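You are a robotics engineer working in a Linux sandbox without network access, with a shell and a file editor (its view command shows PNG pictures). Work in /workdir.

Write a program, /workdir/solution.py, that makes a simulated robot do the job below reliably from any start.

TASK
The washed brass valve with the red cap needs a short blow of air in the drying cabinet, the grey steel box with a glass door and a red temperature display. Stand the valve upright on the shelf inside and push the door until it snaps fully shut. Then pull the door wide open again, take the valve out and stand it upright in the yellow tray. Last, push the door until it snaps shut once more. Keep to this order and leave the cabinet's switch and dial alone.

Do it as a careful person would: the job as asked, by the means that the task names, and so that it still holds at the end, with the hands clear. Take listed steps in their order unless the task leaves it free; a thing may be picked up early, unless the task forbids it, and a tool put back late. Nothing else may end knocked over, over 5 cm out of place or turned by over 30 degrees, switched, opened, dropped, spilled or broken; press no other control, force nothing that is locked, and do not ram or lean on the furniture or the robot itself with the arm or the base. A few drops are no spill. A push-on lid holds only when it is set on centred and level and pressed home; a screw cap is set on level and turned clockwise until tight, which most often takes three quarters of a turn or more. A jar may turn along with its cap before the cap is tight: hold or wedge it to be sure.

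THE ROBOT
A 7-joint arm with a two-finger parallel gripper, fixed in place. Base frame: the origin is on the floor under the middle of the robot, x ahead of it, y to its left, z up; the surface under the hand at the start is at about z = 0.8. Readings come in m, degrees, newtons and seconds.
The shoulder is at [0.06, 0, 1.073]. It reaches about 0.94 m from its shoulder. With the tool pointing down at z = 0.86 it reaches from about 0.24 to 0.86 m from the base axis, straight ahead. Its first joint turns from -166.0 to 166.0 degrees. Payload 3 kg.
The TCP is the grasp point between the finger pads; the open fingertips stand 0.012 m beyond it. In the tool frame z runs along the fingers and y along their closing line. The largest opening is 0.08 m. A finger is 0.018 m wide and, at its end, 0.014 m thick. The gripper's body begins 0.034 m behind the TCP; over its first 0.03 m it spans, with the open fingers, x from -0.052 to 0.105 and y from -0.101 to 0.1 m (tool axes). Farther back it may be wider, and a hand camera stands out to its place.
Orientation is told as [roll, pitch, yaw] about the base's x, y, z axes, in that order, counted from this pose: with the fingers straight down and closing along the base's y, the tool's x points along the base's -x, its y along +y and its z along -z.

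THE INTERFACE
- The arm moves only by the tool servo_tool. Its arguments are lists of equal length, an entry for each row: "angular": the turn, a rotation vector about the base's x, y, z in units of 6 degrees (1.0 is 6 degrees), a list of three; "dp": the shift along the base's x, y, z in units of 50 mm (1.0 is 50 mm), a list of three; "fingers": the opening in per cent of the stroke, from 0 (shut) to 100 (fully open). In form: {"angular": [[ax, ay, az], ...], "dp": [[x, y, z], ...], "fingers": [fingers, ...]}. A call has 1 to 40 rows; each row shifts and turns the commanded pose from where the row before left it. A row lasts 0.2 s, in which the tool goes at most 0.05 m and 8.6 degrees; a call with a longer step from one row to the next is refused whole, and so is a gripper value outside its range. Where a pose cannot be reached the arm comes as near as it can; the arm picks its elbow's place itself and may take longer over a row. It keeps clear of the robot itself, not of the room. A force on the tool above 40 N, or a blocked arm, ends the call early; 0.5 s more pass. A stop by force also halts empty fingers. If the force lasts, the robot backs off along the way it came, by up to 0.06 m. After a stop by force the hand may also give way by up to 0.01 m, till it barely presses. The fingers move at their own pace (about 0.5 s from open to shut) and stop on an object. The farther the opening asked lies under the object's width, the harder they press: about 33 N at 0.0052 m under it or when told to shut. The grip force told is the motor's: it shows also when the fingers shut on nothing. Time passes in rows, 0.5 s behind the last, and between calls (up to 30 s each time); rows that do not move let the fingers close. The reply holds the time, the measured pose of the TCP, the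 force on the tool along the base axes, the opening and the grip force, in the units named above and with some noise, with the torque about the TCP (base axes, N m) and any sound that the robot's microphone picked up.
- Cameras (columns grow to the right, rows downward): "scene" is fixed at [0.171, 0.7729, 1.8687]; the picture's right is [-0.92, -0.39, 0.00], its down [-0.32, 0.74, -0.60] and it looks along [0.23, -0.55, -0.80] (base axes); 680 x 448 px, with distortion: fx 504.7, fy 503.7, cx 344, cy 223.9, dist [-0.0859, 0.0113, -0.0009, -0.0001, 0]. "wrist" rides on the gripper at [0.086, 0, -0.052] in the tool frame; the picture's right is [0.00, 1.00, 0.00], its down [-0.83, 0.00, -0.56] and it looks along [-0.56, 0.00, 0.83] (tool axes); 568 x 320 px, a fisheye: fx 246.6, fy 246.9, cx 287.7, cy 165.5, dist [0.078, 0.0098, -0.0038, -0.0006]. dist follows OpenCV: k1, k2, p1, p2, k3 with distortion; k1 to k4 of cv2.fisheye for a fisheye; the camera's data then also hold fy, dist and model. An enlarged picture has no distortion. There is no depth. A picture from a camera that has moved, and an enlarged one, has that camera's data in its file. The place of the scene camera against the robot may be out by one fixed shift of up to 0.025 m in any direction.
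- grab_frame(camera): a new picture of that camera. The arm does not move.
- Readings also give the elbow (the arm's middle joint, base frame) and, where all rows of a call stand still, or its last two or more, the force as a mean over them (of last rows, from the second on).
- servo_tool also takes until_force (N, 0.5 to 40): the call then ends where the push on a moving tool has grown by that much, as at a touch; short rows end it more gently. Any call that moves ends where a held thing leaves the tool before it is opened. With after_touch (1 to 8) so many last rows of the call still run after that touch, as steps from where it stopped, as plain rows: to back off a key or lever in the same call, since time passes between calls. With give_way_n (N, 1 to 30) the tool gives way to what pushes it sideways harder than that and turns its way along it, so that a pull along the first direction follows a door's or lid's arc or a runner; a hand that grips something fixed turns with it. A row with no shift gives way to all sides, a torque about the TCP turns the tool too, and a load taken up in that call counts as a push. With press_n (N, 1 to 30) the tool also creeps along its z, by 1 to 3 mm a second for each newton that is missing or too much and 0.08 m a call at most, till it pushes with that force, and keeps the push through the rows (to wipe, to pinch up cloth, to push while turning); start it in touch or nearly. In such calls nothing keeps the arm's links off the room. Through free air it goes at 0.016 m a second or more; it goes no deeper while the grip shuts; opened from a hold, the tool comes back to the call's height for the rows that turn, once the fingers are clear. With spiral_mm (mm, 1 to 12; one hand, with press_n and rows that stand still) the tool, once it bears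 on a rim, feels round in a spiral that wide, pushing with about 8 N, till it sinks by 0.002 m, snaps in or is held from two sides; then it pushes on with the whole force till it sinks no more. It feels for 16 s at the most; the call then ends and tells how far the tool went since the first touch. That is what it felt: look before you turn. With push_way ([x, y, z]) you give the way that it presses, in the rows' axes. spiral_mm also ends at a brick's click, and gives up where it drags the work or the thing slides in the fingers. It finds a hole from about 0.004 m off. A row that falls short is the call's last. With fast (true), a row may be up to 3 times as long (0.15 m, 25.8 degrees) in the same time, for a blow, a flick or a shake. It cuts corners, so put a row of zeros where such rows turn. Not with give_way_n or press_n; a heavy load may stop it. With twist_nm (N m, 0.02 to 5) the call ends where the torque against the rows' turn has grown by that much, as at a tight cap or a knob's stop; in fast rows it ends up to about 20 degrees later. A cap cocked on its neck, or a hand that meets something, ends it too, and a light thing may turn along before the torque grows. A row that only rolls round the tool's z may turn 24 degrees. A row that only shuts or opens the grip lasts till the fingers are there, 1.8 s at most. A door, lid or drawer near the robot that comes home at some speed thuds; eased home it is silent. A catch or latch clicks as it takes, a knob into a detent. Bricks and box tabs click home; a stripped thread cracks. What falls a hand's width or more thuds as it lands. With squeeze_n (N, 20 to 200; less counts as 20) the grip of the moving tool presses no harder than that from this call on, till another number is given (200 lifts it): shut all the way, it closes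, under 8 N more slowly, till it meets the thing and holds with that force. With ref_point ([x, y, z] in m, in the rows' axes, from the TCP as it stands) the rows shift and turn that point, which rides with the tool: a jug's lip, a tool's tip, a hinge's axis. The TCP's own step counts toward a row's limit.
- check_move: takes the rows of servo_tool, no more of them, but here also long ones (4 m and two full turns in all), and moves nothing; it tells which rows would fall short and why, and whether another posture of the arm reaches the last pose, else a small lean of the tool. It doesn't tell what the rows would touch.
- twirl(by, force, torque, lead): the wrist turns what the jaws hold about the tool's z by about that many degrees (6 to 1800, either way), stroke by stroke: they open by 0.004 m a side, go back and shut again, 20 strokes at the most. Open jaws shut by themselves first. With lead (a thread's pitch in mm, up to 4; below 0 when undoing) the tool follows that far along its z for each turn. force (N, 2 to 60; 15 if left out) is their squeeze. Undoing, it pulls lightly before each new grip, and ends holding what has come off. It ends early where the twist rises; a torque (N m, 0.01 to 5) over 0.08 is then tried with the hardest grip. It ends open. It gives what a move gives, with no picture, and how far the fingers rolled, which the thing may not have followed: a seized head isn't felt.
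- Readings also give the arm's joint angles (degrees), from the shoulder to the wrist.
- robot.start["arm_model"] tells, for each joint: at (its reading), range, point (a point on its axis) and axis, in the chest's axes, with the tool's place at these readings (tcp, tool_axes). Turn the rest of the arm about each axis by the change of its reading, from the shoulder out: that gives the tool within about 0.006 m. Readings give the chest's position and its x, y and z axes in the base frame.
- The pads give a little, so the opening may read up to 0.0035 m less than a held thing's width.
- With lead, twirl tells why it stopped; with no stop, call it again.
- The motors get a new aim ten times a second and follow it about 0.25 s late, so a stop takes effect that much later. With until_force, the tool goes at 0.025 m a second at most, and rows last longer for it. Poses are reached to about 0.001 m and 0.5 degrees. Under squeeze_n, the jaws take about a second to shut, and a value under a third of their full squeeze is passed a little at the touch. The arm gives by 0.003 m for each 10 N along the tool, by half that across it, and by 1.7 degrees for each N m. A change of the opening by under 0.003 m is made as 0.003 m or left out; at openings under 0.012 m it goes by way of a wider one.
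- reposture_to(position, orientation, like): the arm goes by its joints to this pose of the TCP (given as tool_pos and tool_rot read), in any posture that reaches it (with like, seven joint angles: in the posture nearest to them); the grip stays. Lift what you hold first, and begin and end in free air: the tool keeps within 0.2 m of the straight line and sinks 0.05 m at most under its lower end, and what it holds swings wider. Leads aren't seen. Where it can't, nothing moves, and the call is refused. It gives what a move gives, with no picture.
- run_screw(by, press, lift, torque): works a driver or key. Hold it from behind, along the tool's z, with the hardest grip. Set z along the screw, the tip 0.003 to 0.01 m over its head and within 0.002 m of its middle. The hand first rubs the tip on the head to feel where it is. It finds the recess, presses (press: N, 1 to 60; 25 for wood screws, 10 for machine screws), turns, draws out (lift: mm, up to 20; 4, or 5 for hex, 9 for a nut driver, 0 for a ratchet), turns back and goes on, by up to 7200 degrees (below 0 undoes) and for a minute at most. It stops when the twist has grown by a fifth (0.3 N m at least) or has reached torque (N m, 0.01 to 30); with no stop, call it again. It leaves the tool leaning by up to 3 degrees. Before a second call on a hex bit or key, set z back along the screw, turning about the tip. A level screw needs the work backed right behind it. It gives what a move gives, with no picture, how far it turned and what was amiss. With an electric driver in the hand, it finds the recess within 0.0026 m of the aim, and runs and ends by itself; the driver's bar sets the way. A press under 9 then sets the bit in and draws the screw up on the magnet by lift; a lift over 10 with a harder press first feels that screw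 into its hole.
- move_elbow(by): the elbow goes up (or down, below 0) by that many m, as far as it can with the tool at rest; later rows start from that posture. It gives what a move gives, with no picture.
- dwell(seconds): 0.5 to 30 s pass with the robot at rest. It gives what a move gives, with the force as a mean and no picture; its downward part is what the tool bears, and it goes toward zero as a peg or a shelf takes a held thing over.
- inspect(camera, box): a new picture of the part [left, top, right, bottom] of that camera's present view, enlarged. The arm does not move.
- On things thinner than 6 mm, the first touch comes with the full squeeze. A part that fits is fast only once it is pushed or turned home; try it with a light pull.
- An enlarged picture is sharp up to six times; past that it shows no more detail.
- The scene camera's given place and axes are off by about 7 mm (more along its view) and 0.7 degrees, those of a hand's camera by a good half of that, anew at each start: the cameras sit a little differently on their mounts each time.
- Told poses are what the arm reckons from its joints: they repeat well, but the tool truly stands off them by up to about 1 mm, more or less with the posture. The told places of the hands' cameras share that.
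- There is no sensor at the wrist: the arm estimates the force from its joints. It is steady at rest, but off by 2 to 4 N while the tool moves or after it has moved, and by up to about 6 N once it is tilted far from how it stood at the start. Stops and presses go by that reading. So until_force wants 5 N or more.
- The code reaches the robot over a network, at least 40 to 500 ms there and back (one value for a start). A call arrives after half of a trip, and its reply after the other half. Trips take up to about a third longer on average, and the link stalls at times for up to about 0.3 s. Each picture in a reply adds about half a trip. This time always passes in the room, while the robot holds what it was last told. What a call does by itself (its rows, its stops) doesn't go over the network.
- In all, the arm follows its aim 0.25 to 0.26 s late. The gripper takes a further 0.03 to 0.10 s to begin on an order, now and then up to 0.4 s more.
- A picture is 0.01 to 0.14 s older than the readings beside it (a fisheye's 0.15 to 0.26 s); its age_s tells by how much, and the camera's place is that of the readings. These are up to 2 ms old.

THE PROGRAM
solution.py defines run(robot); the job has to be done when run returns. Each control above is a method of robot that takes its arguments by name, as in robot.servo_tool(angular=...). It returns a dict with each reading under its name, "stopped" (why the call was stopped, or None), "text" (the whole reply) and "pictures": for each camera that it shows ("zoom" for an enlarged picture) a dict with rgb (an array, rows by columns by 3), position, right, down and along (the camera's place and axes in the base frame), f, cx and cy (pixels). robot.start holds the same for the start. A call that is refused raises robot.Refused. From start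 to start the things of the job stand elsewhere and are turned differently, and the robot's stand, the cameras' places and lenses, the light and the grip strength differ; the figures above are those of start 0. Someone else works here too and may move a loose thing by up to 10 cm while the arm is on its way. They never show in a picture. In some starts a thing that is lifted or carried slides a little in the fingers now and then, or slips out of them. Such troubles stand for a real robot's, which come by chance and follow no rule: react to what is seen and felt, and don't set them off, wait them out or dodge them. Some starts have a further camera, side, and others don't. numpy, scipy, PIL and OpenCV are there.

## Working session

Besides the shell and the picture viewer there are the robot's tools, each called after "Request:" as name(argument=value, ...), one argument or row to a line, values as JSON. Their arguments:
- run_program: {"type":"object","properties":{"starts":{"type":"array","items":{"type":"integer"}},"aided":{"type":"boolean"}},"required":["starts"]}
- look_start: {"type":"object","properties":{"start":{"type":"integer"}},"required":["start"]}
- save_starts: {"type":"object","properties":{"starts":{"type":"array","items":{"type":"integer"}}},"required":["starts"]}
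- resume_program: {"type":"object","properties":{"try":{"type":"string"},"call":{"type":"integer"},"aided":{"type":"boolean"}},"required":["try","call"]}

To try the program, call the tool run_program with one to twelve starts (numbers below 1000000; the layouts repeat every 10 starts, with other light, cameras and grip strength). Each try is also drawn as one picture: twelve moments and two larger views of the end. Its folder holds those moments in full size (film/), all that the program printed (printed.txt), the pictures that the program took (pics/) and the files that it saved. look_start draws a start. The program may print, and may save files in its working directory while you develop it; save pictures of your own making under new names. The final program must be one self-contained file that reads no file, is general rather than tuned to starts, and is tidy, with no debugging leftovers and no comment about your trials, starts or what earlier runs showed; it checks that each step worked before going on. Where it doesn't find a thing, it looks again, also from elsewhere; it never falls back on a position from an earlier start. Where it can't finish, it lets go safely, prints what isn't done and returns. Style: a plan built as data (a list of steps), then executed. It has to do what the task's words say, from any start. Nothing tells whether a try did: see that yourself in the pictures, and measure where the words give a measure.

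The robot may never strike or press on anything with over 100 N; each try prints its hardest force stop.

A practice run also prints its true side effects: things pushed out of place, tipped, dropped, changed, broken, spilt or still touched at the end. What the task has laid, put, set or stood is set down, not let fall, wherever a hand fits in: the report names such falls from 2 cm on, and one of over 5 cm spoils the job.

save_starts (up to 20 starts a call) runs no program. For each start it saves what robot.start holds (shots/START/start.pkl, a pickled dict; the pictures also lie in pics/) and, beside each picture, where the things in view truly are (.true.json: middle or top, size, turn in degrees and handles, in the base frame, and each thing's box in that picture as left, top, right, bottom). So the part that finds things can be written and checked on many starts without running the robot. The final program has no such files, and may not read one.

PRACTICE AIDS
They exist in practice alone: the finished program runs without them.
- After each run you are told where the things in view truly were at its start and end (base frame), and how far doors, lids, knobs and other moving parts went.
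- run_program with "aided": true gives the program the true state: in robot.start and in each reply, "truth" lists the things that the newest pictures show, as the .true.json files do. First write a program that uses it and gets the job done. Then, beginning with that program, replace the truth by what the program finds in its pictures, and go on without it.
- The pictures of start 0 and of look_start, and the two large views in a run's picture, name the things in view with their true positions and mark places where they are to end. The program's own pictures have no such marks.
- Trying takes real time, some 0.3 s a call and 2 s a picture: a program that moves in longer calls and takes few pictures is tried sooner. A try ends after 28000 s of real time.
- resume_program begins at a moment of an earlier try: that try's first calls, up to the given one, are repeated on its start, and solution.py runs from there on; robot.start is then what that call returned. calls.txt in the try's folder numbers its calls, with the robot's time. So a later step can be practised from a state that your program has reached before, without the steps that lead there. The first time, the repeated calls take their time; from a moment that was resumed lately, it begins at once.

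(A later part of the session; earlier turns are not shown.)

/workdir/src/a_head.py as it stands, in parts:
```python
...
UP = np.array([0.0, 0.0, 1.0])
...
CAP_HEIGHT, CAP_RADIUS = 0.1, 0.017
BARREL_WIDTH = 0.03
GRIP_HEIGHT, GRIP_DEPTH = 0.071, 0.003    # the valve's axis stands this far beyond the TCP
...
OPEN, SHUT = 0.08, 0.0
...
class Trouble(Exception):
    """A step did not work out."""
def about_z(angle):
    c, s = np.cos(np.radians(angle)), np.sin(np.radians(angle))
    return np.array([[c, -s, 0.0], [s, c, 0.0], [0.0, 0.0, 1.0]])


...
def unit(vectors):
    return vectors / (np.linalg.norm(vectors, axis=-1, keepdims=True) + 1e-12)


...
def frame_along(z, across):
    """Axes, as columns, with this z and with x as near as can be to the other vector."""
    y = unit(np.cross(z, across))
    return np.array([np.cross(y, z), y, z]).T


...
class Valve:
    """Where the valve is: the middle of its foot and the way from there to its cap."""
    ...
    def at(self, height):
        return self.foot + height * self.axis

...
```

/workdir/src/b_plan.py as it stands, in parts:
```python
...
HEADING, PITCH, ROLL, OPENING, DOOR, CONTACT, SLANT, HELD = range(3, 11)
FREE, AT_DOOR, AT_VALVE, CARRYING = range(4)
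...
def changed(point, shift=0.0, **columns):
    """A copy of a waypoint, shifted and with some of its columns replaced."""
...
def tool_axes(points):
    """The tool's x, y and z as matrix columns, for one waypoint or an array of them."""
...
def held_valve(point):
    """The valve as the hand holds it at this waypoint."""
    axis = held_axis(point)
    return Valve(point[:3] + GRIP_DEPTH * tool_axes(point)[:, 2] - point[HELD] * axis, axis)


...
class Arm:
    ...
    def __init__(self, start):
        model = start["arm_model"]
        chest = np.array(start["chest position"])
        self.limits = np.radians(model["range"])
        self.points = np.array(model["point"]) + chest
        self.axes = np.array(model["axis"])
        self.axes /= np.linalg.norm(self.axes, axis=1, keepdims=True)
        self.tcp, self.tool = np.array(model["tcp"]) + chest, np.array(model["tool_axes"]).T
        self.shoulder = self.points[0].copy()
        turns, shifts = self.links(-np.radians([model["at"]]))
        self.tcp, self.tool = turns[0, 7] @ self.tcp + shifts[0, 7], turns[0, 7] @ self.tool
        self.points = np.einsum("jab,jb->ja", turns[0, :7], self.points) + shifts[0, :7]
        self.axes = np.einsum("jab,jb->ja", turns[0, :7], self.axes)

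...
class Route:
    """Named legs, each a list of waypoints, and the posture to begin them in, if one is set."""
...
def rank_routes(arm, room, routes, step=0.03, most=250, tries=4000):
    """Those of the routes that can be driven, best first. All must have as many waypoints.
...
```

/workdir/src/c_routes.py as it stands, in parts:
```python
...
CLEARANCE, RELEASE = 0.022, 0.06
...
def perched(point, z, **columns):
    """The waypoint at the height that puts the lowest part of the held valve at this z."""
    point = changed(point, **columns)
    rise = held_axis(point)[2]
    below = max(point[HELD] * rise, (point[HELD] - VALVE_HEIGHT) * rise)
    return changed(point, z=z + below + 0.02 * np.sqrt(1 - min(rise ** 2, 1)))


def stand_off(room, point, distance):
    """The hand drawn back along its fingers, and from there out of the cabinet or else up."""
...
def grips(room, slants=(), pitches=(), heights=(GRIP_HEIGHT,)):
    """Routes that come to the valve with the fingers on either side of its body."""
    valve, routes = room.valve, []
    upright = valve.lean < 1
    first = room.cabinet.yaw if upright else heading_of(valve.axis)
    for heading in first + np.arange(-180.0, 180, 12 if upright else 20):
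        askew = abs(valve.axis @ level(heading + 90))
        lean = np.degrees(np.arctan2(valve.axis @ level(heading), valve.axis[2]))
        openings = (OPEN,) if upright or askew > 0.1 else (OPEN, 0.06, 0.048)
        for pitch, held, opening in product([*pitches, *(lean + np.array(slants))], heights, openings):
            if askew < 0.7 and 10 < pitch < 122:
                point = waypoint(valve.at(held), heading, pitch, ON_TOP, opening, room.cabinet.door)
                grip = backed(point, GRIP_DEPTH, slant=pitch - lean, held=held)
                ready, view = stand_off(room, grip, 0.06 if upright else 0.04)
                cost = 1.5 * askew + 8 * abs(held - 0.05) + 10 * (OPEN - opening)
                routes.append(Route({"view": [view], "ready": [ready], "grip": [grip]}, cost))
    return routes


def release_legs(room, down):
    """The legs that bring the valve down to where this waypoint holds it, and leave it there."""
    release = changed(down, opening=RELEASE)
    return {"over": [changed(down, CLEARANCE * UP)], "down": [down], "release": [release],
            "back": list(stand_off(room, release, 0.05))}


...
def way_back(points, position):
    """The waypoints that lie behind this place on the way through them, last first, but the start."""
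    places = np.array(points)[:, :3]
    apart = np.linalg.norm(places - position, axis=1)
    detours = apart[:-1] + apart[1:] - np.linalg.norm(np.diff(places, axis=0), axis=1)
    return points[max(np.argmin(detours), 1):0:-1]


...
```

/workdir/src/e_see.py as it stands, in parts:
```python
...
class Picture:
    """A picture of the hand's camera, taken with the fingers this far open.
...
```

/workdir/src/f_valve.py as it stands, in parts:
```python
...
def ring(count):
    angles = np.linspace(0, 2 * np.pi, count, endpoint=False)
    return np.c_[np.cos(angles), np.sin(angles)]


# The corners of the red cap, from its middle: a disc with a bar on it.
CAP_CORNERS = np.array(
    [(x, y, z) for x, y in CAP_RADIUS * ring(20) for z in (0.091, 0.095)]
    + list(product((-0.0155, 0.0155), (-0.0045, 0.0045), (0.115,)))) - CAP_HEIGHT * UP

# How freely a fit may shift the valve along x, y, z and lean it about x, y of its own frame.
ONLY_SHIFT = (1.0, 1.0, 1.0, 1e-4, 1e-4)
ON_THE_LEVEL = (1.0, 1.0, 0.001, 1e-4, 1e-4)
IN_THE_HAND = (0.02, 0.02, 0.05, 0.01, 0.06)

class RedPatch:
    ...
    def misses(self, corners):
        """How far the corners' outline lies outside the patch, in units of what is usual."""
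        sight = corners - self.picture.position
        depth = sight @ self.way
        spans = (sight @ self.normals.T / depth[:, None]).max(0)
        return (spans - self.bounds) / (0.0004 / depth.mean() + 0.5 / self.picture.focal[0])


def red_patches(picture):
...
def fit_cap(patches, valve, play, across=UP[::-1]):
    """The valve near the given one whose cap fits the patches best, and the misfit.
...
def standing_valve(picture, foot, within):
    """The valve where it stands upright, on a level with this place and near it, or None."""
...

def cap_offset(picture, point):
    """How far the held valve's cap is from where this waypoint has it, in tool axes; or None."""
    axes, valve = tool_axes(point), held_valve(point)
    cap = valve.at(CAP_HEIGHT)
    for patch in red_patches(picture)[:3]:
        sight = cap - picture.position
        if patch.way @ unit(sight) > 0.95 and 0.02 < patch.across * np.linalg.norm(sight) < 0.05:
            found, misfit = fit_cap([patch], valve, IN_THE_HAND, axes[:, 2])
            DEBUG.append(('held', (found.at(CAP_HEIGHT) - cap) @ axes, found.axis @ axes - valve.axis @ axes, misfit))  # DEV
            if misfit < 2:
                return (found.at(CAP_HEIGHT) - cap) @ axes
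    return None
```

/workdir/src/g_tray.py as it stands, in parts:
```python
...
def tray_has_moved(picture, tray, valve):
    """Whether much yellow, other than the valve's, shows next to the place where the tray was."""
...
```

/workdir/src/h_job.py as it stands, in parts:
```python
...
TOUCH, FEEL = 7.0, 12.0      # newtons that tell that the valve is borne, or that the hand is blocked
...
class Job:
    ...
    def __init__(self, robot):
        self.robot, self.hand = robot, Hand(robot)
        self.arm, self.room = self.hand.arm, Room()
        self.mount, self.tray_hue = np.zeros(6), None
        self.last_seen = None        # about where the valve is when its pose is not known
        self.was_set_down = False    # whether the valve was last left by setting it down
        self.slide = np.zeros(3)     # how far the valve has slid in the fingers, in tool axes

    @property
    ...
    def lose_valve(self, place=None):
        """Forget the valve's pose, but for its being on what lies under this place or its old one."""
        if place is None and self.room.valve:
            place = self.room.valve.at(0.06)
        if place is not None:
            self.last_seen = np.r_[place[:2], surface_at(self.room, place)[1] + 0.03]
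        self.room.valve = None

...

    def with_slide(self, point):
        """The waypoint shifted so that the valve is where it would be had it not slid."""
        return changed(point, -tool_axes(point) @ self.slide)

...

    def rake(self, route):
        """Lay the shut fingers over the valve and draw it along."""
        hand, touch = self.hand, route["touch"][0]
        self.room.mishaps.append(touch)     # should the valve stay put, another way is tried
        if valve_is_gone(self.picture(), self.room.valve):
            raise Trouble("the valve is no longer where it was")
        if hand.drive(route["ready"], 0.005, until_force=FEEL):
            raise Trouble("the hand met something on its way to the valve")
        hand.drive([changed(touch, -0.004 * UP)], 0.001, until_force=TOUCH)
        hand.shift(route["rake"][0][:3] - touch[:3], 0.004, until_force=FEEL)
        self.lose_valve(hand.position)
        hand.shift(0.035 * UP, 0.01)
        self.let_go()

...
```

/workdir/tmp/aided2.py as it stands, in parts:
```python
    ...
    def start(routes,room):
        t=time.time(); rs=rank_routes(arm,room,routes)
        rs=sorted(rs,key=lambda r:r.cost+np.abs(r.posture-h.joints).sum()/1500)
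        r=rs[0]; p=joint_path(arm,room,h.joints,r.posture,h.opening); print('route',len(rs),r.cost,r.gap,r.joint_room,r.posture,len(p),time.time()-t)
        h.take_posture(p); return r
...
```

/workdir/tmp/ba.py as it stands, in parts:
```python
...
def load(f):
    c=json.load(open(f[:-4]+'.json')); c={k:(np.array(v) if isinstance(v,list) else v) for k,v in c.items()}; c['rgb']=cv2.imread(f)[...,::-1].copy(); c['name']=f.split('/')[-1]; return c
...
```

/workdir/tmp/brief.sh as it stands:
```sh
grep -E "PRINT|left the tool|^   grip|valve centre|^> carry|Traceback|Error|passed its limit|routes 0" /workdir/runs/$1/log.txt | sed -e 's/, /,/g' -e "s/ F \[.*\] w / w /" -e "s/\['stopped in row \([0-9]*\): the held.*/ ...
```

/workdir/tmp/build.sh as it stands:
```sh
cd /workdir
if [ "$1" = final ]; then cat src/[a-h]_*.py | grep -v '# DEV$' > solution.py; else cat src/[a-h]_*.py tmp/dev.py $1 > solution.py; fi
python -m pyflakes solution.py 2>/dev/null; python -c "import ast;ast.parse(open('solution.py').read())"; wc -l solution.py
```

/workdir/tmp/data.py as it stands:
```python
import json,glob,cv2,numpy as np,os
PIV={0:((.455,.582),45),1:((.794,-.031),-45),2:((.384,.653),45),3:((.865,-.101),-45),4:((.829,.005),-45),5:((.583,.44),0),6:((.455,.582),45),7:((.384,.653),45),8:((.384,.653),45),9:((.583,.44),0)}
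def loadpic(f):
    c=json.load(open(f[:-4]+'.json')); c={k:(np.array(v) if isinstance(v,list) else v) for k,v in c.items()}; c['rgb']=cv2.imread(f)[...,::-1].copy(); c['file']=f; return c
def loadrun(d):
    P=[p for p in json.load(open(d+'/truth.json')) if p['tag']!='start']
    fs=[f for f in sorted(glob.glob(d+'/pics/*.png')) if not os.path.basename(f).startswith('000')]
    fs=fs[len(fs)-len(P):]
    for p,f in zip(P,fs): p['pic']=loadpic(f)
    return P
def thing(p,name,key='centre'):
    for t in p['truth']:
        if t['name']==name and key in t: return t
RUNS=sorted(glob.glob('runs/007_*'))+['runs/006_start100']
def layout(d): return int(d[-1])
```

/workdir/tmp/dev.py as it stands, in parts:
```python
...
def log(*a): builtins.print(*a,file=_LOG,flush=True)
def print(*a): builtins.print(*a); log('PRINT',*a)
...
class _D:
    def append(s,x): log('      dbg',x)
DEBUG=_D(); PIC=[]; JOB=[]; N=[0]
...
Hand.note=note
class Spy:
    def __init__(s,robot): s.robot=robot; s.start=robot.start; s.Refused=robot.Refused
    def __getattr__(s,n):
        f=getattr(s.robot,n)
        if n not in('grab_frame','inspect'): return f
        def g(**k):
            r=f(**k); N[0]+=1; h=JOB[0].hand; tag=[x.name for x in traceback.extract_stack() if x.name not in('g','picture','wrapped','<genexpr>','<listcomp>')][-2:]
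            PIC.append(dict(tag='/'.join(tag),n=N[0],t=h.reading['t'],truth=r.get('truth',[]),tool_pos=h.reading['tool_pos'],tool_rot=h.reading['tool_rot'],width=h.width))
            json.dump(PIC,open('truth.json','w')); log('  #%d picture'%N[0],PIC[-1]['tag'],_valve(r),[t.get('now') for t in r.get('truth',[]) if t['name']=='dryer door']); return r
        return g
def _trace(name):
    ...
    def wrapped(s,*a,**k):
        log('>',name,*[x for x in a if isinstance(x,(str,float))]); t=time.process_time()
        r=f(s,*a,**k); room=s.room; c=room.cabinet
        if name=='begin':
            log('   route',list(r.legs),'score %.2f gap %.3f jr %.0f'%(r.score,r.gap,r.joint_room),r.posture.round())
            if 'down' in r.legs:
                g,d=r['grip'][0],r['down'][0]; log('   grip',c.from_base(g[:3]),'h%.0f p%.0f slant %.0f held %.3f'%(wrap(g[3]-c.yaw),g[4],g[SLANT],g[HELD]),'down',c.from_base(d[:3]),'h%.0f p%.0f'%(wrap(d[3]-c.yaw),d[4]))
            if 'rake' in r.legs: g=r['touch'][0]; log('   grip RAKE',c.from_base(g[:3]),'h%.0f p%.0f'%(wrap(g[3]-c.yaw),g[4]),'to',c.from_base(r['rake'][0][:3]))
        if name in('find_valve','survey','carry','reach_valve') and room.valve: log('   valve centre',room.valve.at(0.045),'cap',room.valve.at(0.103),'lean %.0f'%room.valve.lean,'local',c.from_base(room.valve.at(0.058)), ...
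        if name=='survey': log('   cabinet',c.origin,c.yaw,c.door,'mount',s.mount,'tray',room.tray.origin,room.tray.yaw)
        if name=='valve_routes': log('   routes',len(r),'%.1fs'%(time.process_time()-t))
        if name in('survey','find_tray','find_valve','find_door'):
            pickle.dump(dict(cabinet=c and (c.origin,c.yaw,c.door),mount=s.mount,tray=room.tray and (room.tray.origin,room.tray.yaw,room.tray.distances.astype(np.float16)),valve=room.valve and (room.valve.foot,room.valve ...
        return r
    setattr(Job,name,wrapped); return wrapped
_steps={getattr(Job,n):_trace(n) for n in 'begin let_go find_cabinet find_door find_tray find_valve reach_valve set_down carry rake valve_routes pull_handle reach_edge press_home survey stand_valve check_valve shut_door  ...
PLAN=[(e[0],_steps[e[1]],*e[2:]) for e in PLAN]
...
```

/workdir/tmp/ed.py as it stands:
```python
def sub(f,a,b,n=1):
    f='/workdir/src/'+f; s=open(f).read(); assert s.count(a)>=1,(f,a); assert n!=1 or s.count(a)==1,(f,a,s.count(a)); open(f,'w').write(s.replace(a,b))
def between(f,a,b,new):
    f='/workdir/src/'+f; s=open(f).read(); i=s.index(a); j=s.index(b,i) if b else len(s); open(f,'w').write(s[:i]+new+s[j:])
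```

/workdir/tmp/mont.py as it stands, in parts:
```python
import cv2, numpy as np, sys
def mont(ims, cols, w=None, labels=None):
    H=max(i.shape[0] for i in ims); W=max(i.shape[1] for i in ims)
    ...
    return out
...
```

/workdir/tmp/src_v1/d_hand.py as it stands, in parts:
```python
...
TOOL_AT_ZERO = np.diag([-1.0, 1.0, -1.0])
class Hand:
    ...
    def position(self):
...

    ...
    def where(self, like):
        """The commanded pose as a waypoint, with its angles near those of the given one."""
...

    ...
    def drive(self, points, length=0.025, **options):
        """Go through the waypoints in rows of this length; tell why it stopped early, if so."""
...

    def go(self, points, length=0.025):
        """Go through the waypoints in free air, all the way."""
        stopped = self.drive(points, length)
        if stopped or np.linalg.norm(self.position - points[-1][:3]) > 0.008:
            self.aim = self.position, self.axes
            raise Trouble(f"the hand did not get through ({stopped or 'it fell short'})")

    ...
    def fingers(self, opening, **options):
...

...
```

```bash
cd /workdir && cat > tmp/v7.py <<'E'
exec(open('tmp/scene.py').read()); exec(open('src/d_hand.py').read())
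from mont import mont
R=[]; ims=[]; lab=[]
for d in sorted(sum([glob.glob('runs/%s*'%a) for a in sys.argv[1:]],[])):
    P=loadrun(d); m=pickle.load(open(glob.glob(d+'/state_*_survey.pkl')[0],'rb'))['mount']; line=[]; last=-9
    for p in P:
        t=thing(p,'relief valve'); cp=thing(p,'setting cap')
        if not(p['tag'].endswith('/carry') and 0.02<p['width']<0.04 and t and cp): continue
        A=Rotation.from_euler('xyz',p['tool_rot'],degrees=True).as_matrix()@TOOL_AT_ZERO; tcp=np.array(p['tool_pos'])
        pitch=np.degrees(np.arcsin(-A[2,2]))
        if t['tilt']>30 or pitch>34: continue
        g=Picture(p['pic'],p['width'],m); fw=unit(A[:,2]*[1,1,0]); v0=Valve(tcp+0.003*A[:,2]-GRIP_HEIGHT*UP)
        pa=max(red_patches(g),key=lambda q:q.across); ta=unit(np.array(cp['centre'])-t['centre'])
        v,mis=fit_cap([pa],v0,(0.02,0.02,0.05,0.01,0.2),fw); e=np.degrees(np.arcsin(v.axis@fw)-np.arcsin(ta@fw))
        if p['n']>last+3: line.append('| p%.0f'%pitch)
        last=p['n']; line.append('%.0f'%e); R.append(e)
        if abs(e)>6 and len(ims)<6: ims.append(p['pic']['rgb'][...,::-1].copy()); lab.append('%s %d e%.0f'%(d[5:],p['n'],e))
    print(d[5:],*line)
print(np.mean(R),np.std(R)); cv2.imwrite('tmp/m.png',mont(ims,3,labels=lab))
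E
python tmp/v7.py 008 009 010
```

```text
008_start104 | p15 -4 -5 -5 -5 -7 -7 | p15 -6 -8 -6 -8 -8 -7
009_start101 | p15 -2 -2 -2 -2 -2 -2
009_start103 | p15 -1 -1 -2
009_start105 | p15 -2 -2 -2 | p15 -3 -4 -4 | p15 -4 -4 -4 -4 -4 -4 | p25 -0 -1 -1 -1 -0 -1
009_start109 | p15 -0 -0 2 -3 2 -0 | p25 -1 -2 -1
009_start110 | p15 -5 -5 -4 -5
010_start100 | p15 -7 -7 -5 -7 -7 -8 | p25 -1 -1 -1 -1 0 -0
010_start101 | p15 -3 -5 -1 -2 -1 -1 | p25 -1 -0 -2 | p15 -1 -2 -2
010_start103 | p15 -2 -2 -2 -1 -3 -2 | p25 -0 -0 | p15 -3 -6 -3
010_start108 | p25 -0 -1 -1 -1 -1 -1 | p33 -3 -2 -1 -1 -2 -2
010_start109 | p15 0 3 4 4 0 -0 | p15 2 0 | p25 -2 -1 -2 | p25 -1 -2 -2 -2 -2 -3
010_start110 | p15 -5 -6 -4 -6 -3 -4 | p33 3 2 3 -1 -2 -1
-2.238735229724836 2.500458282902142
```

View /workdir/tmp/m.png

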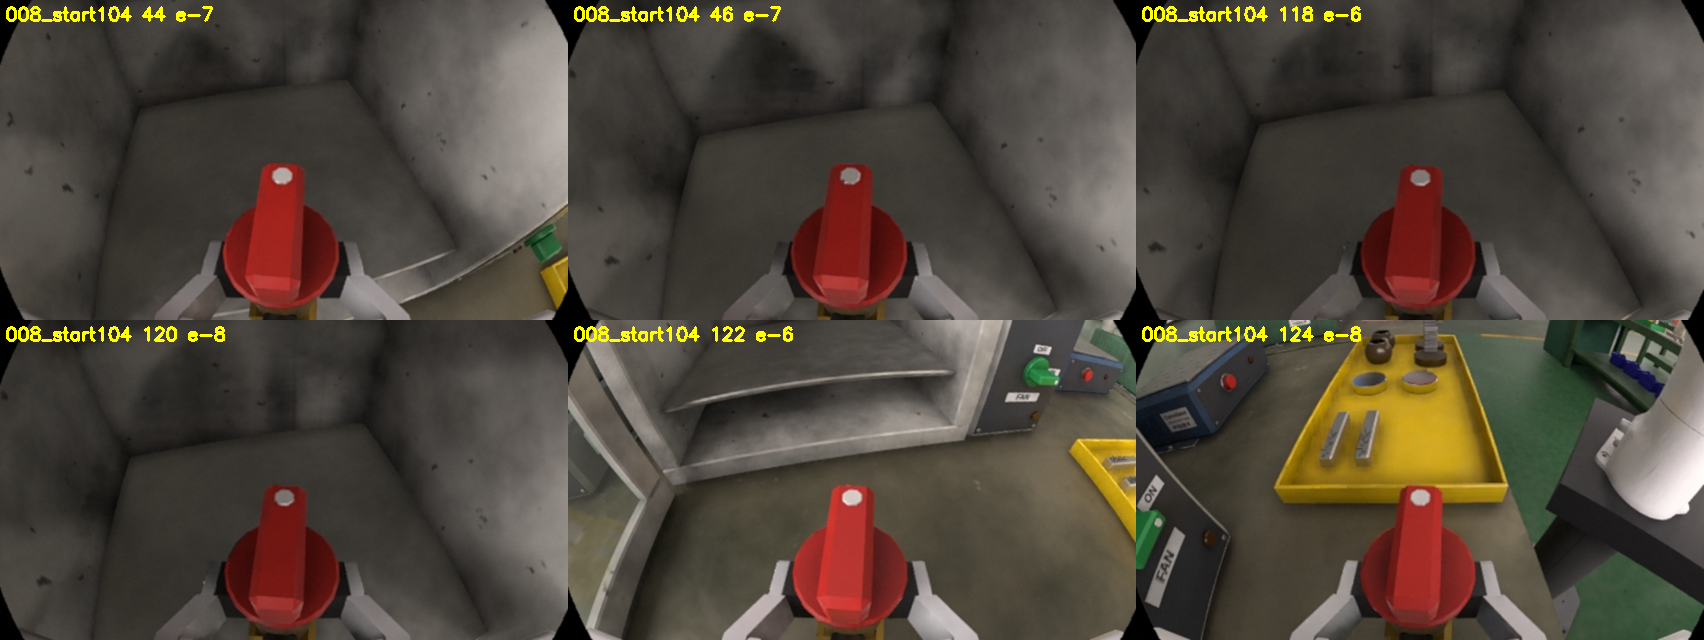

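```bash
cd /workdir && cat > tmp/v8.py <<'E'
exec(open('tmp/scene.py').read()); exec(open('src/d_hand.py').read())
D=[]
for d in sorted(sum([glob.glob('runs/%s*'%a) for a in sys.argv[1:]],[])):
    P=loadrun(d); m=pickle.load(open(glob.glob(d+'/state_*_survey.pkl')[0],'rb'))['mount']
    for p in P:
        t=thing(p,'relief valve'); cp=thing(p,'setting cap')
        if not(p['tag'].endswith('/carry') and 0.02<p['width']<0.04 and t and cp): continue
        A=Rotation.from_euler('xyz',p['tool_rot'],degrees=True).as_matrix()@TOOL_AT_ZERO; tcp=np.array(p['tool_pos'])
        if t['tilt']>30 or np.degrees(np.arcsin(-A[2,2]))>34: continue
        g=Picture(p['pic'],p['width'],m); fw=unit(A[:,2]*[1,1,0]); ta=unit(np.array(cp['centre'])-t['centre']) if t['tilt']>1 else UP
        pa=max(red_patches(g),key=lambda q:q.across); g.grey=g.hue=g.value=g.saturation=g.redness=None
        D.append((pa,Valve(np.array(t['centre'])-0.045*ta,ta),fw,Valve(tcp+0.003*A[:,2]-GRIP_HEIGHT*UP)))
def model(p):
    R,z0,z1,L,W,zb,L2,W2,zt=p
    return np.array([(x,y,z) for x,y in R*ring(20) for z in(z0,z1)]+list(product((-L,L),(-W,W),(zb,)))+list(product((-L2,L2),(-W2,W2),(zt,))))-CAP_HEIGHT*UP
def report():
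    E=[]
    for pa,tv,fw,v0 in D:
        v,mis=fit_cap([pa],v0,(0.02,0.02,0.05,0.01,0.2),fw); E.append((np.degrees(np.arcsin(v.axis@fw)-np.arcsin(tv.axis@fw)),mis,(v.at(.1)-tv.at(.1))[2]*1000,(v.at(.1)-tv.at(.1))@fw*1000))
    E=np.array(E); print('mean',E.mean(0),'sd',E.std(0),'max',np.abs(E).max(0),flush=True)
S=D[::2]; p0=np.array([.017,.091,.095,.0155,.0045,.113,.0135,.003,.115])
st=[]
for pa,tv,fw,_ in S:
    F=frame_along(tv.axis,fw); f=lambda s:pa.misses(tv.at(.1)+s[:3]+model(p0)@(F@about_z(np.degrees(s[3]))).T)
    st.append(min((least_squares(lambda s:np.r_[f(s),s[:3]/.002],[0,0,0,a],x_scale=[.02]*3+[1]) for a in(0,.8,1.6,2.4)),key=lambda r:r.cost).x)
def res(x):
    M=model(x[:9]); return np.concatenate([np.r_[pa.misses(tv.at(.1)+s[:3]+M@(frame_along(tv.axis,fw)@about_z(np.degrees(s[3]))).T),s[:3]/.001] for (pa,tv,fw,_),s in zip(S,x[9:].reshape(-1,4))]+[(x[:9]-p0)/.002])
f=least_squares(res,np.r_[p0,np.ravel(st)],x_scale=np.r_[[.02]*9,np.tile([.02]*3+[1],len(S))],max_nfev=30); print(f.x[:9]*1000)
report(); CAP_CORNERS=model(f.x[:9]); report()
E
time python tmp/v8.py 008 009 010
```

```text
[ 16.788  93.81   96.395  15.536   4.145 115.06   13.5     3.    116.168]
mean [-2.151  0.482 -0.191 -0.16 ] sd [2.483 0.196 1.901 1.379] max [8.234 1.571 4.481 3.006]
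mean [-0.311  0.402  0.078 -0.416] sd [1.737 0.202 1.923 1.29 ] max [5.919 1.573 4.025 3.032]
real	0m20.419s
user	0m24.725s
sys	0m0.172s
```

```bash
cd /workdir && python - <<'E'
exec(open('tmp/ed.py').read())
between('f_valve.py','CAP_CORNERS = np.array(','# How freely','''CAP_CORNERS = np.array(
    [(x, y, z) for x, y in CAP_RADIUS * ring(20) for z in (0.094, 0.0965)]
    + list(product((-0.0155, 0.0155), (-0.004, 0.004), (0.115,)))
    + list(product((-0.0135, 0.0135), (-0.003, 0.003), (0.116,)))) - CAP_HEIGHT * UP

''')
sub('f_valve.py',"IN_THE_HAND = (0.02, 0.02, 0.05, 0.01, 0.06)","IN_THE_HAND = (0.02, 0.02, 0.05, 0.01, 0.2)")
between('f_valve.py','def cap_offset(',None,'''def seen_hold(picture, point):
    """The slant and the height at which the hand, at this waypoint, is seen to hold the valve."""
    way, valve = tool_axes(point)[:, 2], held_valve(point)
    sight = valve.at(CAP_HEIGHT) - picture.position
    for patch in red_patches(picture)[:3]:
        if patch.way @ unit(sight) > 0.93 and 0.02 < patch.across * np.linalg.norm(sight) < 0.05:
            found, misfit = fit_cap([patch], valve, IN_THE_HAND, way)
            slant = np.degrees(np.arcsin(-way @ found.axis))
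            held = (valve.at(point[HELD]) - found.foot) @ found.axis
            DEBUG.append(('held', round(slant - point[SLANT], 1), round(held - point[HELD], 4), round(misfit, 1)))  # DEV
            if misfit < 4.5 and abs(point[SLANT]) < 45:
                return np.array([slant if misfit < 2 else point[SLANT], held])
    return None


''')
f='h_job.py'
sub(f,"        self.slide = np.zeros(3)     # how far the valve has slid in the fingers, in tool axes\n","        self.hold = None             # the slant and the height at which the valve is held\n")
between(f,'    def with_slide(','    def rake(','''    def as_held(self, point, turn=0.0):
        """The waypoint, pitched by this turn, at the height for the valve as it is held now."""
        lowest = point[2] - perched(point, 0.0)[2]
        return perched(point, lowest, pitch=point[PITCH] + turn, slant=self.hold[0], held=self.hold[1])

    def righted(self, point):
        """The waypoint pitched, as far as there is room, to undo the valve's tilt in the fingers."""
        tilt = self.hold[0] - point[SLANT]
        if abs(tilt) < 4:
            return self.as_held(point)
        here = changed(self.hand.where(self.as_held(point)), contact=AT_VALVE)
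        routes = [Route({"here": [here], **release_legs(self.room, self.as_held(point, share * tilt))},
                        (1 - share) * abs(tilt) / 4, self.hand.joints) for share in np.linspace(0, 1, 6)]
        routes = rank_routes(self.arm, self.room, routes, 0.01)
        return routes[0]["down"][0] if routes else self.as_held(point)

    def check_hold(self):
        if not self.hand.grips(BARREL_WIDTH):
            raise Trouble("the valve is not in the fingers")

    def bring(self, points, length=0.025, **options):
        """Go through the waypoints with the valve in hand."""
        try:
            self.hand.go([self.as_held(point) for point in points], length, **options)
        finally:
            self.check_hold()

    def set_down(self, rest):
        """Lower the valve to this waypoint till it is borne, and open the fingers."""
        hand = self.hand
        self.bring([changed(rest, z=max(hand.aim[0][2], rest[2] + 0.012))], 0.01)
        hand.drive([changed(rest, 0.008 * UP)], 0.004, until_force=TOUCH)
        for _ in range(3):
            self.check_hold()
            touched = hand.drive([changed(rest, -0.014 * UP)], 0.001, until_force=TOUCH)
            if hand.position[2] < rest[2] + 0.005:
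                break
        self.check_hold()
        if not touched or hand.position[2] > rest[2] + 0.009:
            self.room.mishaps.append(rest)
            raise Trouble("the valve did not come to rest at the height it should")
        hand.fingers(RELEASE)

    def watch_load(self, point, bias):
        """Look how the valve sits in the fingers now, and that the tray is still in its place."""
        picture, here = self.picture(), self.hand.where(self.as_held(point))
        seen = seen_hold(picture, here)
        if seen is not None:
            self.hold = seen - bias
        if self.room.tray and tray_has_moved(picture, self.room.tray, held_valve(here)):
            self.room.tray = None
            raise Trouble("the tray no longer stands where it was")

    def carry(self, route):
        """Grip the valve, carry it along the route and set it down; else put it back."""
        hand, grip, down = self.hand, route["grip"][0], route["down"][0]
        hand.fingers(SHUT)
        self.hold, self.was_set_down, passed = grip[SLANT:], False, [grip]
        try:
            self.check_hold()
            seen, bias = seen_hold(self.picture(), hand.where(grip)), np.zeros(2)
            if seen is not None:
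                bias = np.clip(seen - self.hold, [-5, -0.005], [5, 0.005])
                self.hold = seen - bias
            for leg in ("lift", "out", "along", "near", "over"):
                passed += route[leg]
                self.bring(route[leg], 0.01 if leg == "lift" else 0.025)
                self.watch_load(passed[-1], bias)
            rest = self.righted(down)
            if held_valve(down).lean < 1 and held_valve(rest).lean > 10:
                raise Trouble("the valve hangs too much askew to be stood here")
            self.set_down(rest)
            self.was_set_down = True
        except Trouble:
            if hand.grips(BARREL_WIDTH):
                self.bring(way_back(passed, hand.position), 0.005, until_force=2 * FEEL)
                self.set_down(self.righted(changed(grip, contact=AT_VALVE)))
            raise
        finally:
            self.lose_valve(hand.position)
        hand.go(stand_off(self.room, hand.where(rest), 0.05), 0.012)
        if held_valve(down).lean < 1:
            self.room.valve = standing_valve(self.picture(), held_valve(down).foot, 0.012)

''')
sub('d_hand.py','''    def go(self, points, length=0.025):
        """Go through the waypoints in free air, all the way."""
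        stopped = self.drive(points, length)''','''    def go(self, points, length=0.025, **options):
        """Go through the waypoints in free air, all the way."""
        stopped = self.drive(points, length, **options)''')
sub('c_routes.py',"if askew < 0.7 and 10 < pitch < 122:","if askew < (0.7 if pitches else 0.4) and 10 < pitch < 122:")
E
python tmp/v6.py 010 | sed 's/np.float..//g' | cut -c1-150; grep -n "def held_valve" -A5 src/b_plan.py
```

```text
101 59 3 centre err [-0.33   1.361 -1.593] axis err 5 -> 0 lean 0 [((1.05), (1.26)), ((0.25), (2.17))] []
101 150 3 centre err [ 2.039 -0.627 -1.593] axis err 3 -> 1 lean 90 [((1.0), (1.29))] [('there', (1.0), (0.95))]
101 186 3 centre err [ 1.734  1.665 -1.593] axis err 3 -> 0 lean 0 [((0.57), (0.93)), ((0.24), (3.96))] []
103 143 3 centre err [-0.526 -2.378  0.754] axis err 0 -> 1 lean 90 [((0.93), (1.78))] [('there', (1.0), (1.0))]
103 175 3 centre err [-2.894 -1.767  0.754] axis err 2 -> 1 lean 90 [((0.98), (1.44))] [('there', (1.0), (1.0))]
109 145 3 centre err [ 3.08  -1.532 -0.159] axis err 2 -> 1 lean 90 [((0.99), (1.5))] [('there', (1.0), (0.9))]
109 167 3 centre err [ 1.962  0.067 -0.159] axis err 3 -> 2 lean 90 [((0.92), (1.27))] [('there', (1.0), (0.93))]
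109 215 3 centre err [-0.825  0.071 -0.159] axis err 2 -> 0 lean 0 [((0.76), (1.05))] [('there', (1.0), (0.97))]
41:def held_valve(point):
42-    """The valve as the hand holds it at this waypoint."""
43-    axis = held_axis(point)
44-    return Valve(point[:3] + GRIP_DEPTH * tool_axes(point)[:, 2] - point[HELD] * axis, axis)
45-
46-
```

```bash
cd /workdir && python - <<'E'
exec(open('tmp/ed.py').read())
sub('f_valve.py','''    """The slant and the height at which the hand, at this waypoint, is seen to hold the valve."""''','''    """The slant and the height at which the hand at this waypoint holds the valve; NaN if unseen."""''')
sub('f_valve.py','''                return np.array([slant if misfit < 2 else point[SLANT], held])
    return None''','''                return np.array([slant if misfit < 2 else np.nan, held])
    return np.full(2, np.nan)''')
f='h_job.py'
sub(f,'''        seen = seen_hold(picture, here)
        if seen is not None:
            self.hold = seen - bias
''','''        seen = seen_hold(picture, here) - bias
        self.hold = np.where(np.isnan(seen), self.hold, seen)
''')
sub(f,'''            seen, bias = seen_hold(self.picture(), hand.where(grip)), np.zeros(2)
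            if seen is not None:
                bias = np.clip(seen - self.hold, [-5, -0.005], [5, 0.005])
                self.hold = seen - bias
''','''            # What seems a little off while the valve still rests is the camera's doing.
            off = np.nan_to_num(seen_hold(self.picture(), hand.where(grip)) - self.hold)
            bias = np.clip(off, [-5, -0.005], [5, 0.005])
''')
s=open('tmp/dev.py').read()
s=s.replace("def __init__(s,robot): s.robot=robot; s.start=robot.start; s.Refused=robot.Refused","""def __init__(s,robot):
        s.robot=robot; s.start=robot.start; s.Refused=robot.Refused
        if 'arm_model' not in s.start: s.start=dict(s.start,arm_model=ARM_MODEL)""")
import pickle
m=pickle.load(open('shots/9/start.pkl','rb'))['arm_model']
import numpy as np
s=s.replace("class Spy:","ARM_MODEL=%r\nclass Spy:"%{k:np.array(v).tolist() for k,v in m.items() if k in('at','range','point','axis','tcp','tool_axes')})
s=s.replace("set_down carry rake","carry rake righted").replace("        if name=='valve_routes'","        if name=='righted': log('   hold',s.hold,'planned',a[0][SLANT:],'left lean %.0f'%held_valve(r).lean)\n        if name=='valve_routes'")
open('tmp/dev.py','w').write(s)
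E
sh tmp/build.sh; sed -n 218,224p runs/009_start109/calls.txt | cut -c1-150
```

```text
1987 solution.py
218 391.8 s grab_frame
219 394.1 s reposture_to
220 396.2 s reposture_to
221 396.3 s grab_frame
222 400.6 s servo_tool
223 404.4 s servo_tool
```

Request:
resume_program(
  try="009_start109",
  call=221,
  aided=true,
)

```text
start 109: the program ran to its end; ended at 3551 s after 1586 calls; force stops 1, the hardest at 40 N; side effects: red relief tipped; picture: runs/011_start109/film.png
truly, at the start (base frame, m): relief valve middle [0.371, 0.306, 0.845], turned -135.0 degrees; drying shelf top [0.74, 0.26, 0.886], turned -90.0 degrees; dryer door middle [0.402, 0.465, 0.98], turned to 100.0 degrees (shut 0.0, open 110.0); stripped parts tray top [0.494, -0.302, 0.804], turned -111.0 degrees; dryer heat dial middle [0.588, 0.014, 1.01], turned to 0.0 degrees (shut 0.0, open 120.0); fan switch middle [0.588, 0.014, 0.9], turned to 90.0 degrees (shut 0.0, open 90.0); setting cap middle [0.371, 0.306, 0.903], turned to 0.0 degrees (shut 0.0, open 180.0); used valve ball middle [0.512, -0.116, 0.826], turned 69.0 degrees; used valve ball middle [0.487, -0.181, 0.826], turned 69.0 degrees; used rack piston middle [0.605, -0.152, 0.837], turned 69.0 degrees
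truly, at the end (base frame, m): relief valve middle [0.474, 0.242, 0.817], turned -135.0 degrees; drying shelf top [0.74, 0.26, 0.886], turned -90.0 degrees; dryer door middle [0.402, 0.464, 0.98], turned to 99.7 degrees (shut 0.0, open 110.0); stripped parts tray top [0.494, -0.302, 0.804], turned -111.0 degrees; setting cap middle [0.515, 0.202, 0.816], turned to 0.3 degrees (shut 0.0, open 180.0); dryer heat dial middle [0.588, 0.014, 1.01], turned to 0.0 degrees (shut 0.0, open 120.0); fan switch middle [0.588, 0.014, 0.9], turned to 90.0 degrees (shut 0.0, open 90.0); used valve ball middle [0.512, -0.116, 0.826], turned 69.0 degrees; used rack piston middle [0.605, -0.152, 0.837], turned 69.0 degrees; used valve ball middle [0.487, -0.181, 0.826], turned 69.0 degrees
truly, parts that move: dryer door turns from 0 (shut) to 110 (open) degrees: 100 at the start, -0 to 100 on the way, 99.7 at the end; dryer heat dial turns from 0 (shut) to 120 (open) degrees: 0 at the start, 0 to 0 on the way, 0 at the end; fan switch turns from 0 (shut) to 90 (open) degrees: 90 at the start, 90 to 90 on the way, 90 at the end; setting cap turns from 0 (shut) to 180 (open) degrees: 0 at the start, 0 to 0.4 on the way, 0.3 at the end; coil button slides from 0 (shut) to 4 (open) mm: -0 at the start, -0 to -0 on the way, -0 at the end; plate switch turns from 0 (shut) to 90 (open) degrees: 0 at the start, 0 to 0 on the way, 0 at the end; bath start button slides from 0 (shut) to 4 (open) mm: -0 at the start, -0 to -0 on the way, -0 at the end
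longer where it was.
Looking for the valve again: the valve is no longer where it was.
Looking for the valve again: the valve is no longer where it was.
Looking for the valve again: the valve is no longer where it was.
stand the valve in the tray: the valve did not get to its place
Looking for the valve again: the valve is no longer where it was.
Looking for the valve again: the valve is no longer where it was.
Looking for the valve again: the valve is no longer where it was.
Looking for the valve again: the valve is no longer where it was.
Looking for the valve again: the valve is no longer where it was.
Looking for the valve again: the valve is no longer where it was.
Looking for the valve again: the valve is no longer where it was.
Looking for the valve again: the valve is no longer where it was.
Looking for the valve again: the valve is no longer where it was.
Looking for the valve again: the valve is no longer where it was.
Looking for the valve again: the valve is no longer where it was.
Looking for the valve again: the valve is no longer where it was.
Looking for the valve again: the valve is no longer where it was.
Looking for the valve again: the valve is no longer where it was.
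Looking for the valve again: the valve is no longer where it was.
stand the valve in the tray: the valve did not get to its place
Looking for the valve again: the valve is no longer where it was.
Looking for the valve again: the valve is no longer where it was.
Looking for the valve again: the valve is no longer where it was.
Looking for the valve again: the valve is no longer where it was.
Looking for the valve again: the valve is no longer where it was.
Looking for the valve again: the valve is no longer where it was.
Looking for the valve again: the valve is no longer where it was.
Looking for the valve again: the valve is no longer where it was.
Looking for the valve again: the valve is no longer where it was.
Looking for the valve again: the valve is no longer where it was.
Looking for the valve again: the valve is no longer where it was.
Looking for the valve again: the valve is no longer where it was.
Looking for the valve again: the valve is no longer where it was.
Looking for the valve again: the valve is no longer where it was.
Looking for the valve again: the valve is no longer where it was.
stand the valve in the tray: the valve did not get to its place
Not done: stand the valve in the tray; push the door shut again; see that the valve still stands in the tray
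```

```bash
cd /workdir && sh tmp/brief.sh 011_start109 | head -40; grep -n "dbg ('there'" runs/011_start109/log.txt | head -20
```

```text
PRINT stand the valve on the shelf: the arm finds no clear way
   valve lean 90 local [-0.0489 -0.4113  0.017 ] way -98
   grip RAKE [-0.0391 -0.3773  0.042 ] h-38 p27 to [-0.0866 -0.3407  0.042 ]
   valve lean 90 local [-0.0494 -0.4114  0.017 ] way -95
   grip RAKE [-0.0464 -0.4368  0.042 ] h-35 p27 to [-0.1201 -0.3851  0.042 ]
   valve lean 90 local [-0.0688 -0.3919  0.017 ] way -128
   grip [-0.078  -0.4027  0.0197] h-148 p115 slant 25 held 0.071 down [ 0.09  -0.18   0.157] h0 p25
  #106 t 623.3 [0.4718,0.096,0.8677] [0.3,-25.4,31.2] w 0.0 28.5 [91,-55,-101,154,-103,34,44] V [0.499,0.078,0.817] tilt 91 cap [0.441,0.079,0.816]  LEFT row 5
PRINT Looking for the valve again: the valve is not in the fingers.
   valve lean 90 local [-0.098  -0.3613  0.017 ] way 177
   grip [-0.1122 -0.3607  0.0197] h177 p115 slant 25 held 0.071 down [ 0.09  -0.18   0.157] h-12 p25
   valve lean 0 local [ 0.0852 -0.1813  0.1427] way -0
   grip [ 0.0825 -0.1807  0.157 ] h-12 p25 slant 25 held 0.071 down [-0.1133 -0.9273  0.075 ] h-84 p25
  #224 t 842.5 [0.4216,0.1196,0.8918] [-0.4,64.9,117.7] w 0.0 29.3 [64,9,-21,149,-65,70,-24] V [0.47,0.114,0.817] tilt 90 cap [0.512,0.075,0.817]  LEFT row 9
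PRINT Looking for the valve again: the valve is not in the fingers.
   valve lean 90 local [-0.1028 -0.3356  0.017 ] way -43
   grip [-0.1302 -0.3101  0.0199] h137 p78 slant 168 held 0.020 down [-0.125 -0.18   0.02 ] h135 p78
   valve lean 90 local [-0.0987 -0.2068  0.017 ] way -46
   grip [-0.0894 -0.2169  0.0199] h-66 p105 slant 15 held 0.071 down [-0.0963 -0.8586  0.075 ] h-72 p15
PRINT Looking for the valve again: the valve is no longer where it was.
   valve lean 90 local [-0.0987 -0.2067  0.017 ] way -47
   grip [-0.0893 -0.2167  0.0199] h-47 p105 slant 15 held 0.071 down [-0.0983 -0.8902  0.075 ] h-72 p15
PRINT Looking for the valve again: the valve is no longer where it was.
   valve lean 90 local [-0.099  -0.2068  0.017 ] way -46
   grip [-0.0895 -0.2168  0.0199] h-46 p105 slant 15 held 0.071 down [-0.0983 -0.8902  0.075 ] h-72 p15
PRINT Looking for the valve again: the valve is no longer where it was.
   valve lean 90 local [-0.0986 -0.2067  0.017 ] way -46
   grip [-0.0892 -0.2168  0.0199] h-66 p105 slant 15 held 0.071 down [-0.0963 -0.8586  0.075 ] h-72 p15
PRINT Looking for the valve again: the valve is no longer where it was.
   valve lean 90 local [-0.0983 -0.2072  0.017 ] way -46
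   grip [-0.0889 -0.2173  0.0199] h-66 p105 slant 15 held 0.071 down [-0.0983 -0.8902  0.075 ] h-72 p15
PRINT Looking for the valve again: the valve is no longer where it was.
   valve lean 90 local [-0.0995 -0.2069  0.017 ] way -47
   grip [-0.0901 -0.2175  0.0197] h-67 p115 slant 25 held 0.071 down [-0.0889 -0.8401  0.075 ] h-72 p25
PRINT Looking for the valve again: the valve is no longer where it was.
   valve lean 90 local [-0.099  -0.2066  0.017 ] way -46
   grip [-0.0894 -0.2166  0.0199] h-46 p105 slant 15 held 0.071 down [-0.0963 -0.8586  0.075 ] h-72 p15
PRINT Looking for the valve again: the valve is no longer where it was.
   valve lean 90 local [-0.0986 -0.2068  0.017 ] way -46
   grip [-0.0891 -0.2174  0.0197] h-66 p115 slant 25 held 0.071 down [-0.0983 -0.8902  0.075 ] h-84 p25
127:      dbg ('there', 0.29, 1.0)
163:      dbg ('there', 0.0, 0.0)
197:      dbg ('there', 1.0, 0.87)
200:      dbg ('there', 1.0, 0.98)
241:      dbg ('there', 1.0, 0.87)
244:      dbg ('there', 1.0, 0.87)
440:      dbg ('there', 1.0, 0.93)
443:      dbg ('there', 1.0, 0.83)
501:      dbg ('there', 1.0, 0.6)
504:      dbg ('there', 1.0, 0.4)
538:      dbg ('there', 1.0, 0.46)
572:      dbg ('there', 1.0, 0.43)
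604:      dbg ('there', 1.0, 0.57)
607:      dbg ('there', 1.0, 0.38)
639:      dbg ('there', 1.0, 0.58)
642:      dbg ('there', 1.0, 0.37)
677:      dbg ('there', 1.0, 0.62)
680:      dbg ('there', 1.0, 0.38)
713:      dbg ('there', 1.0, 0.48)
746:      dbg ('there', 1.0, 0.46)
```

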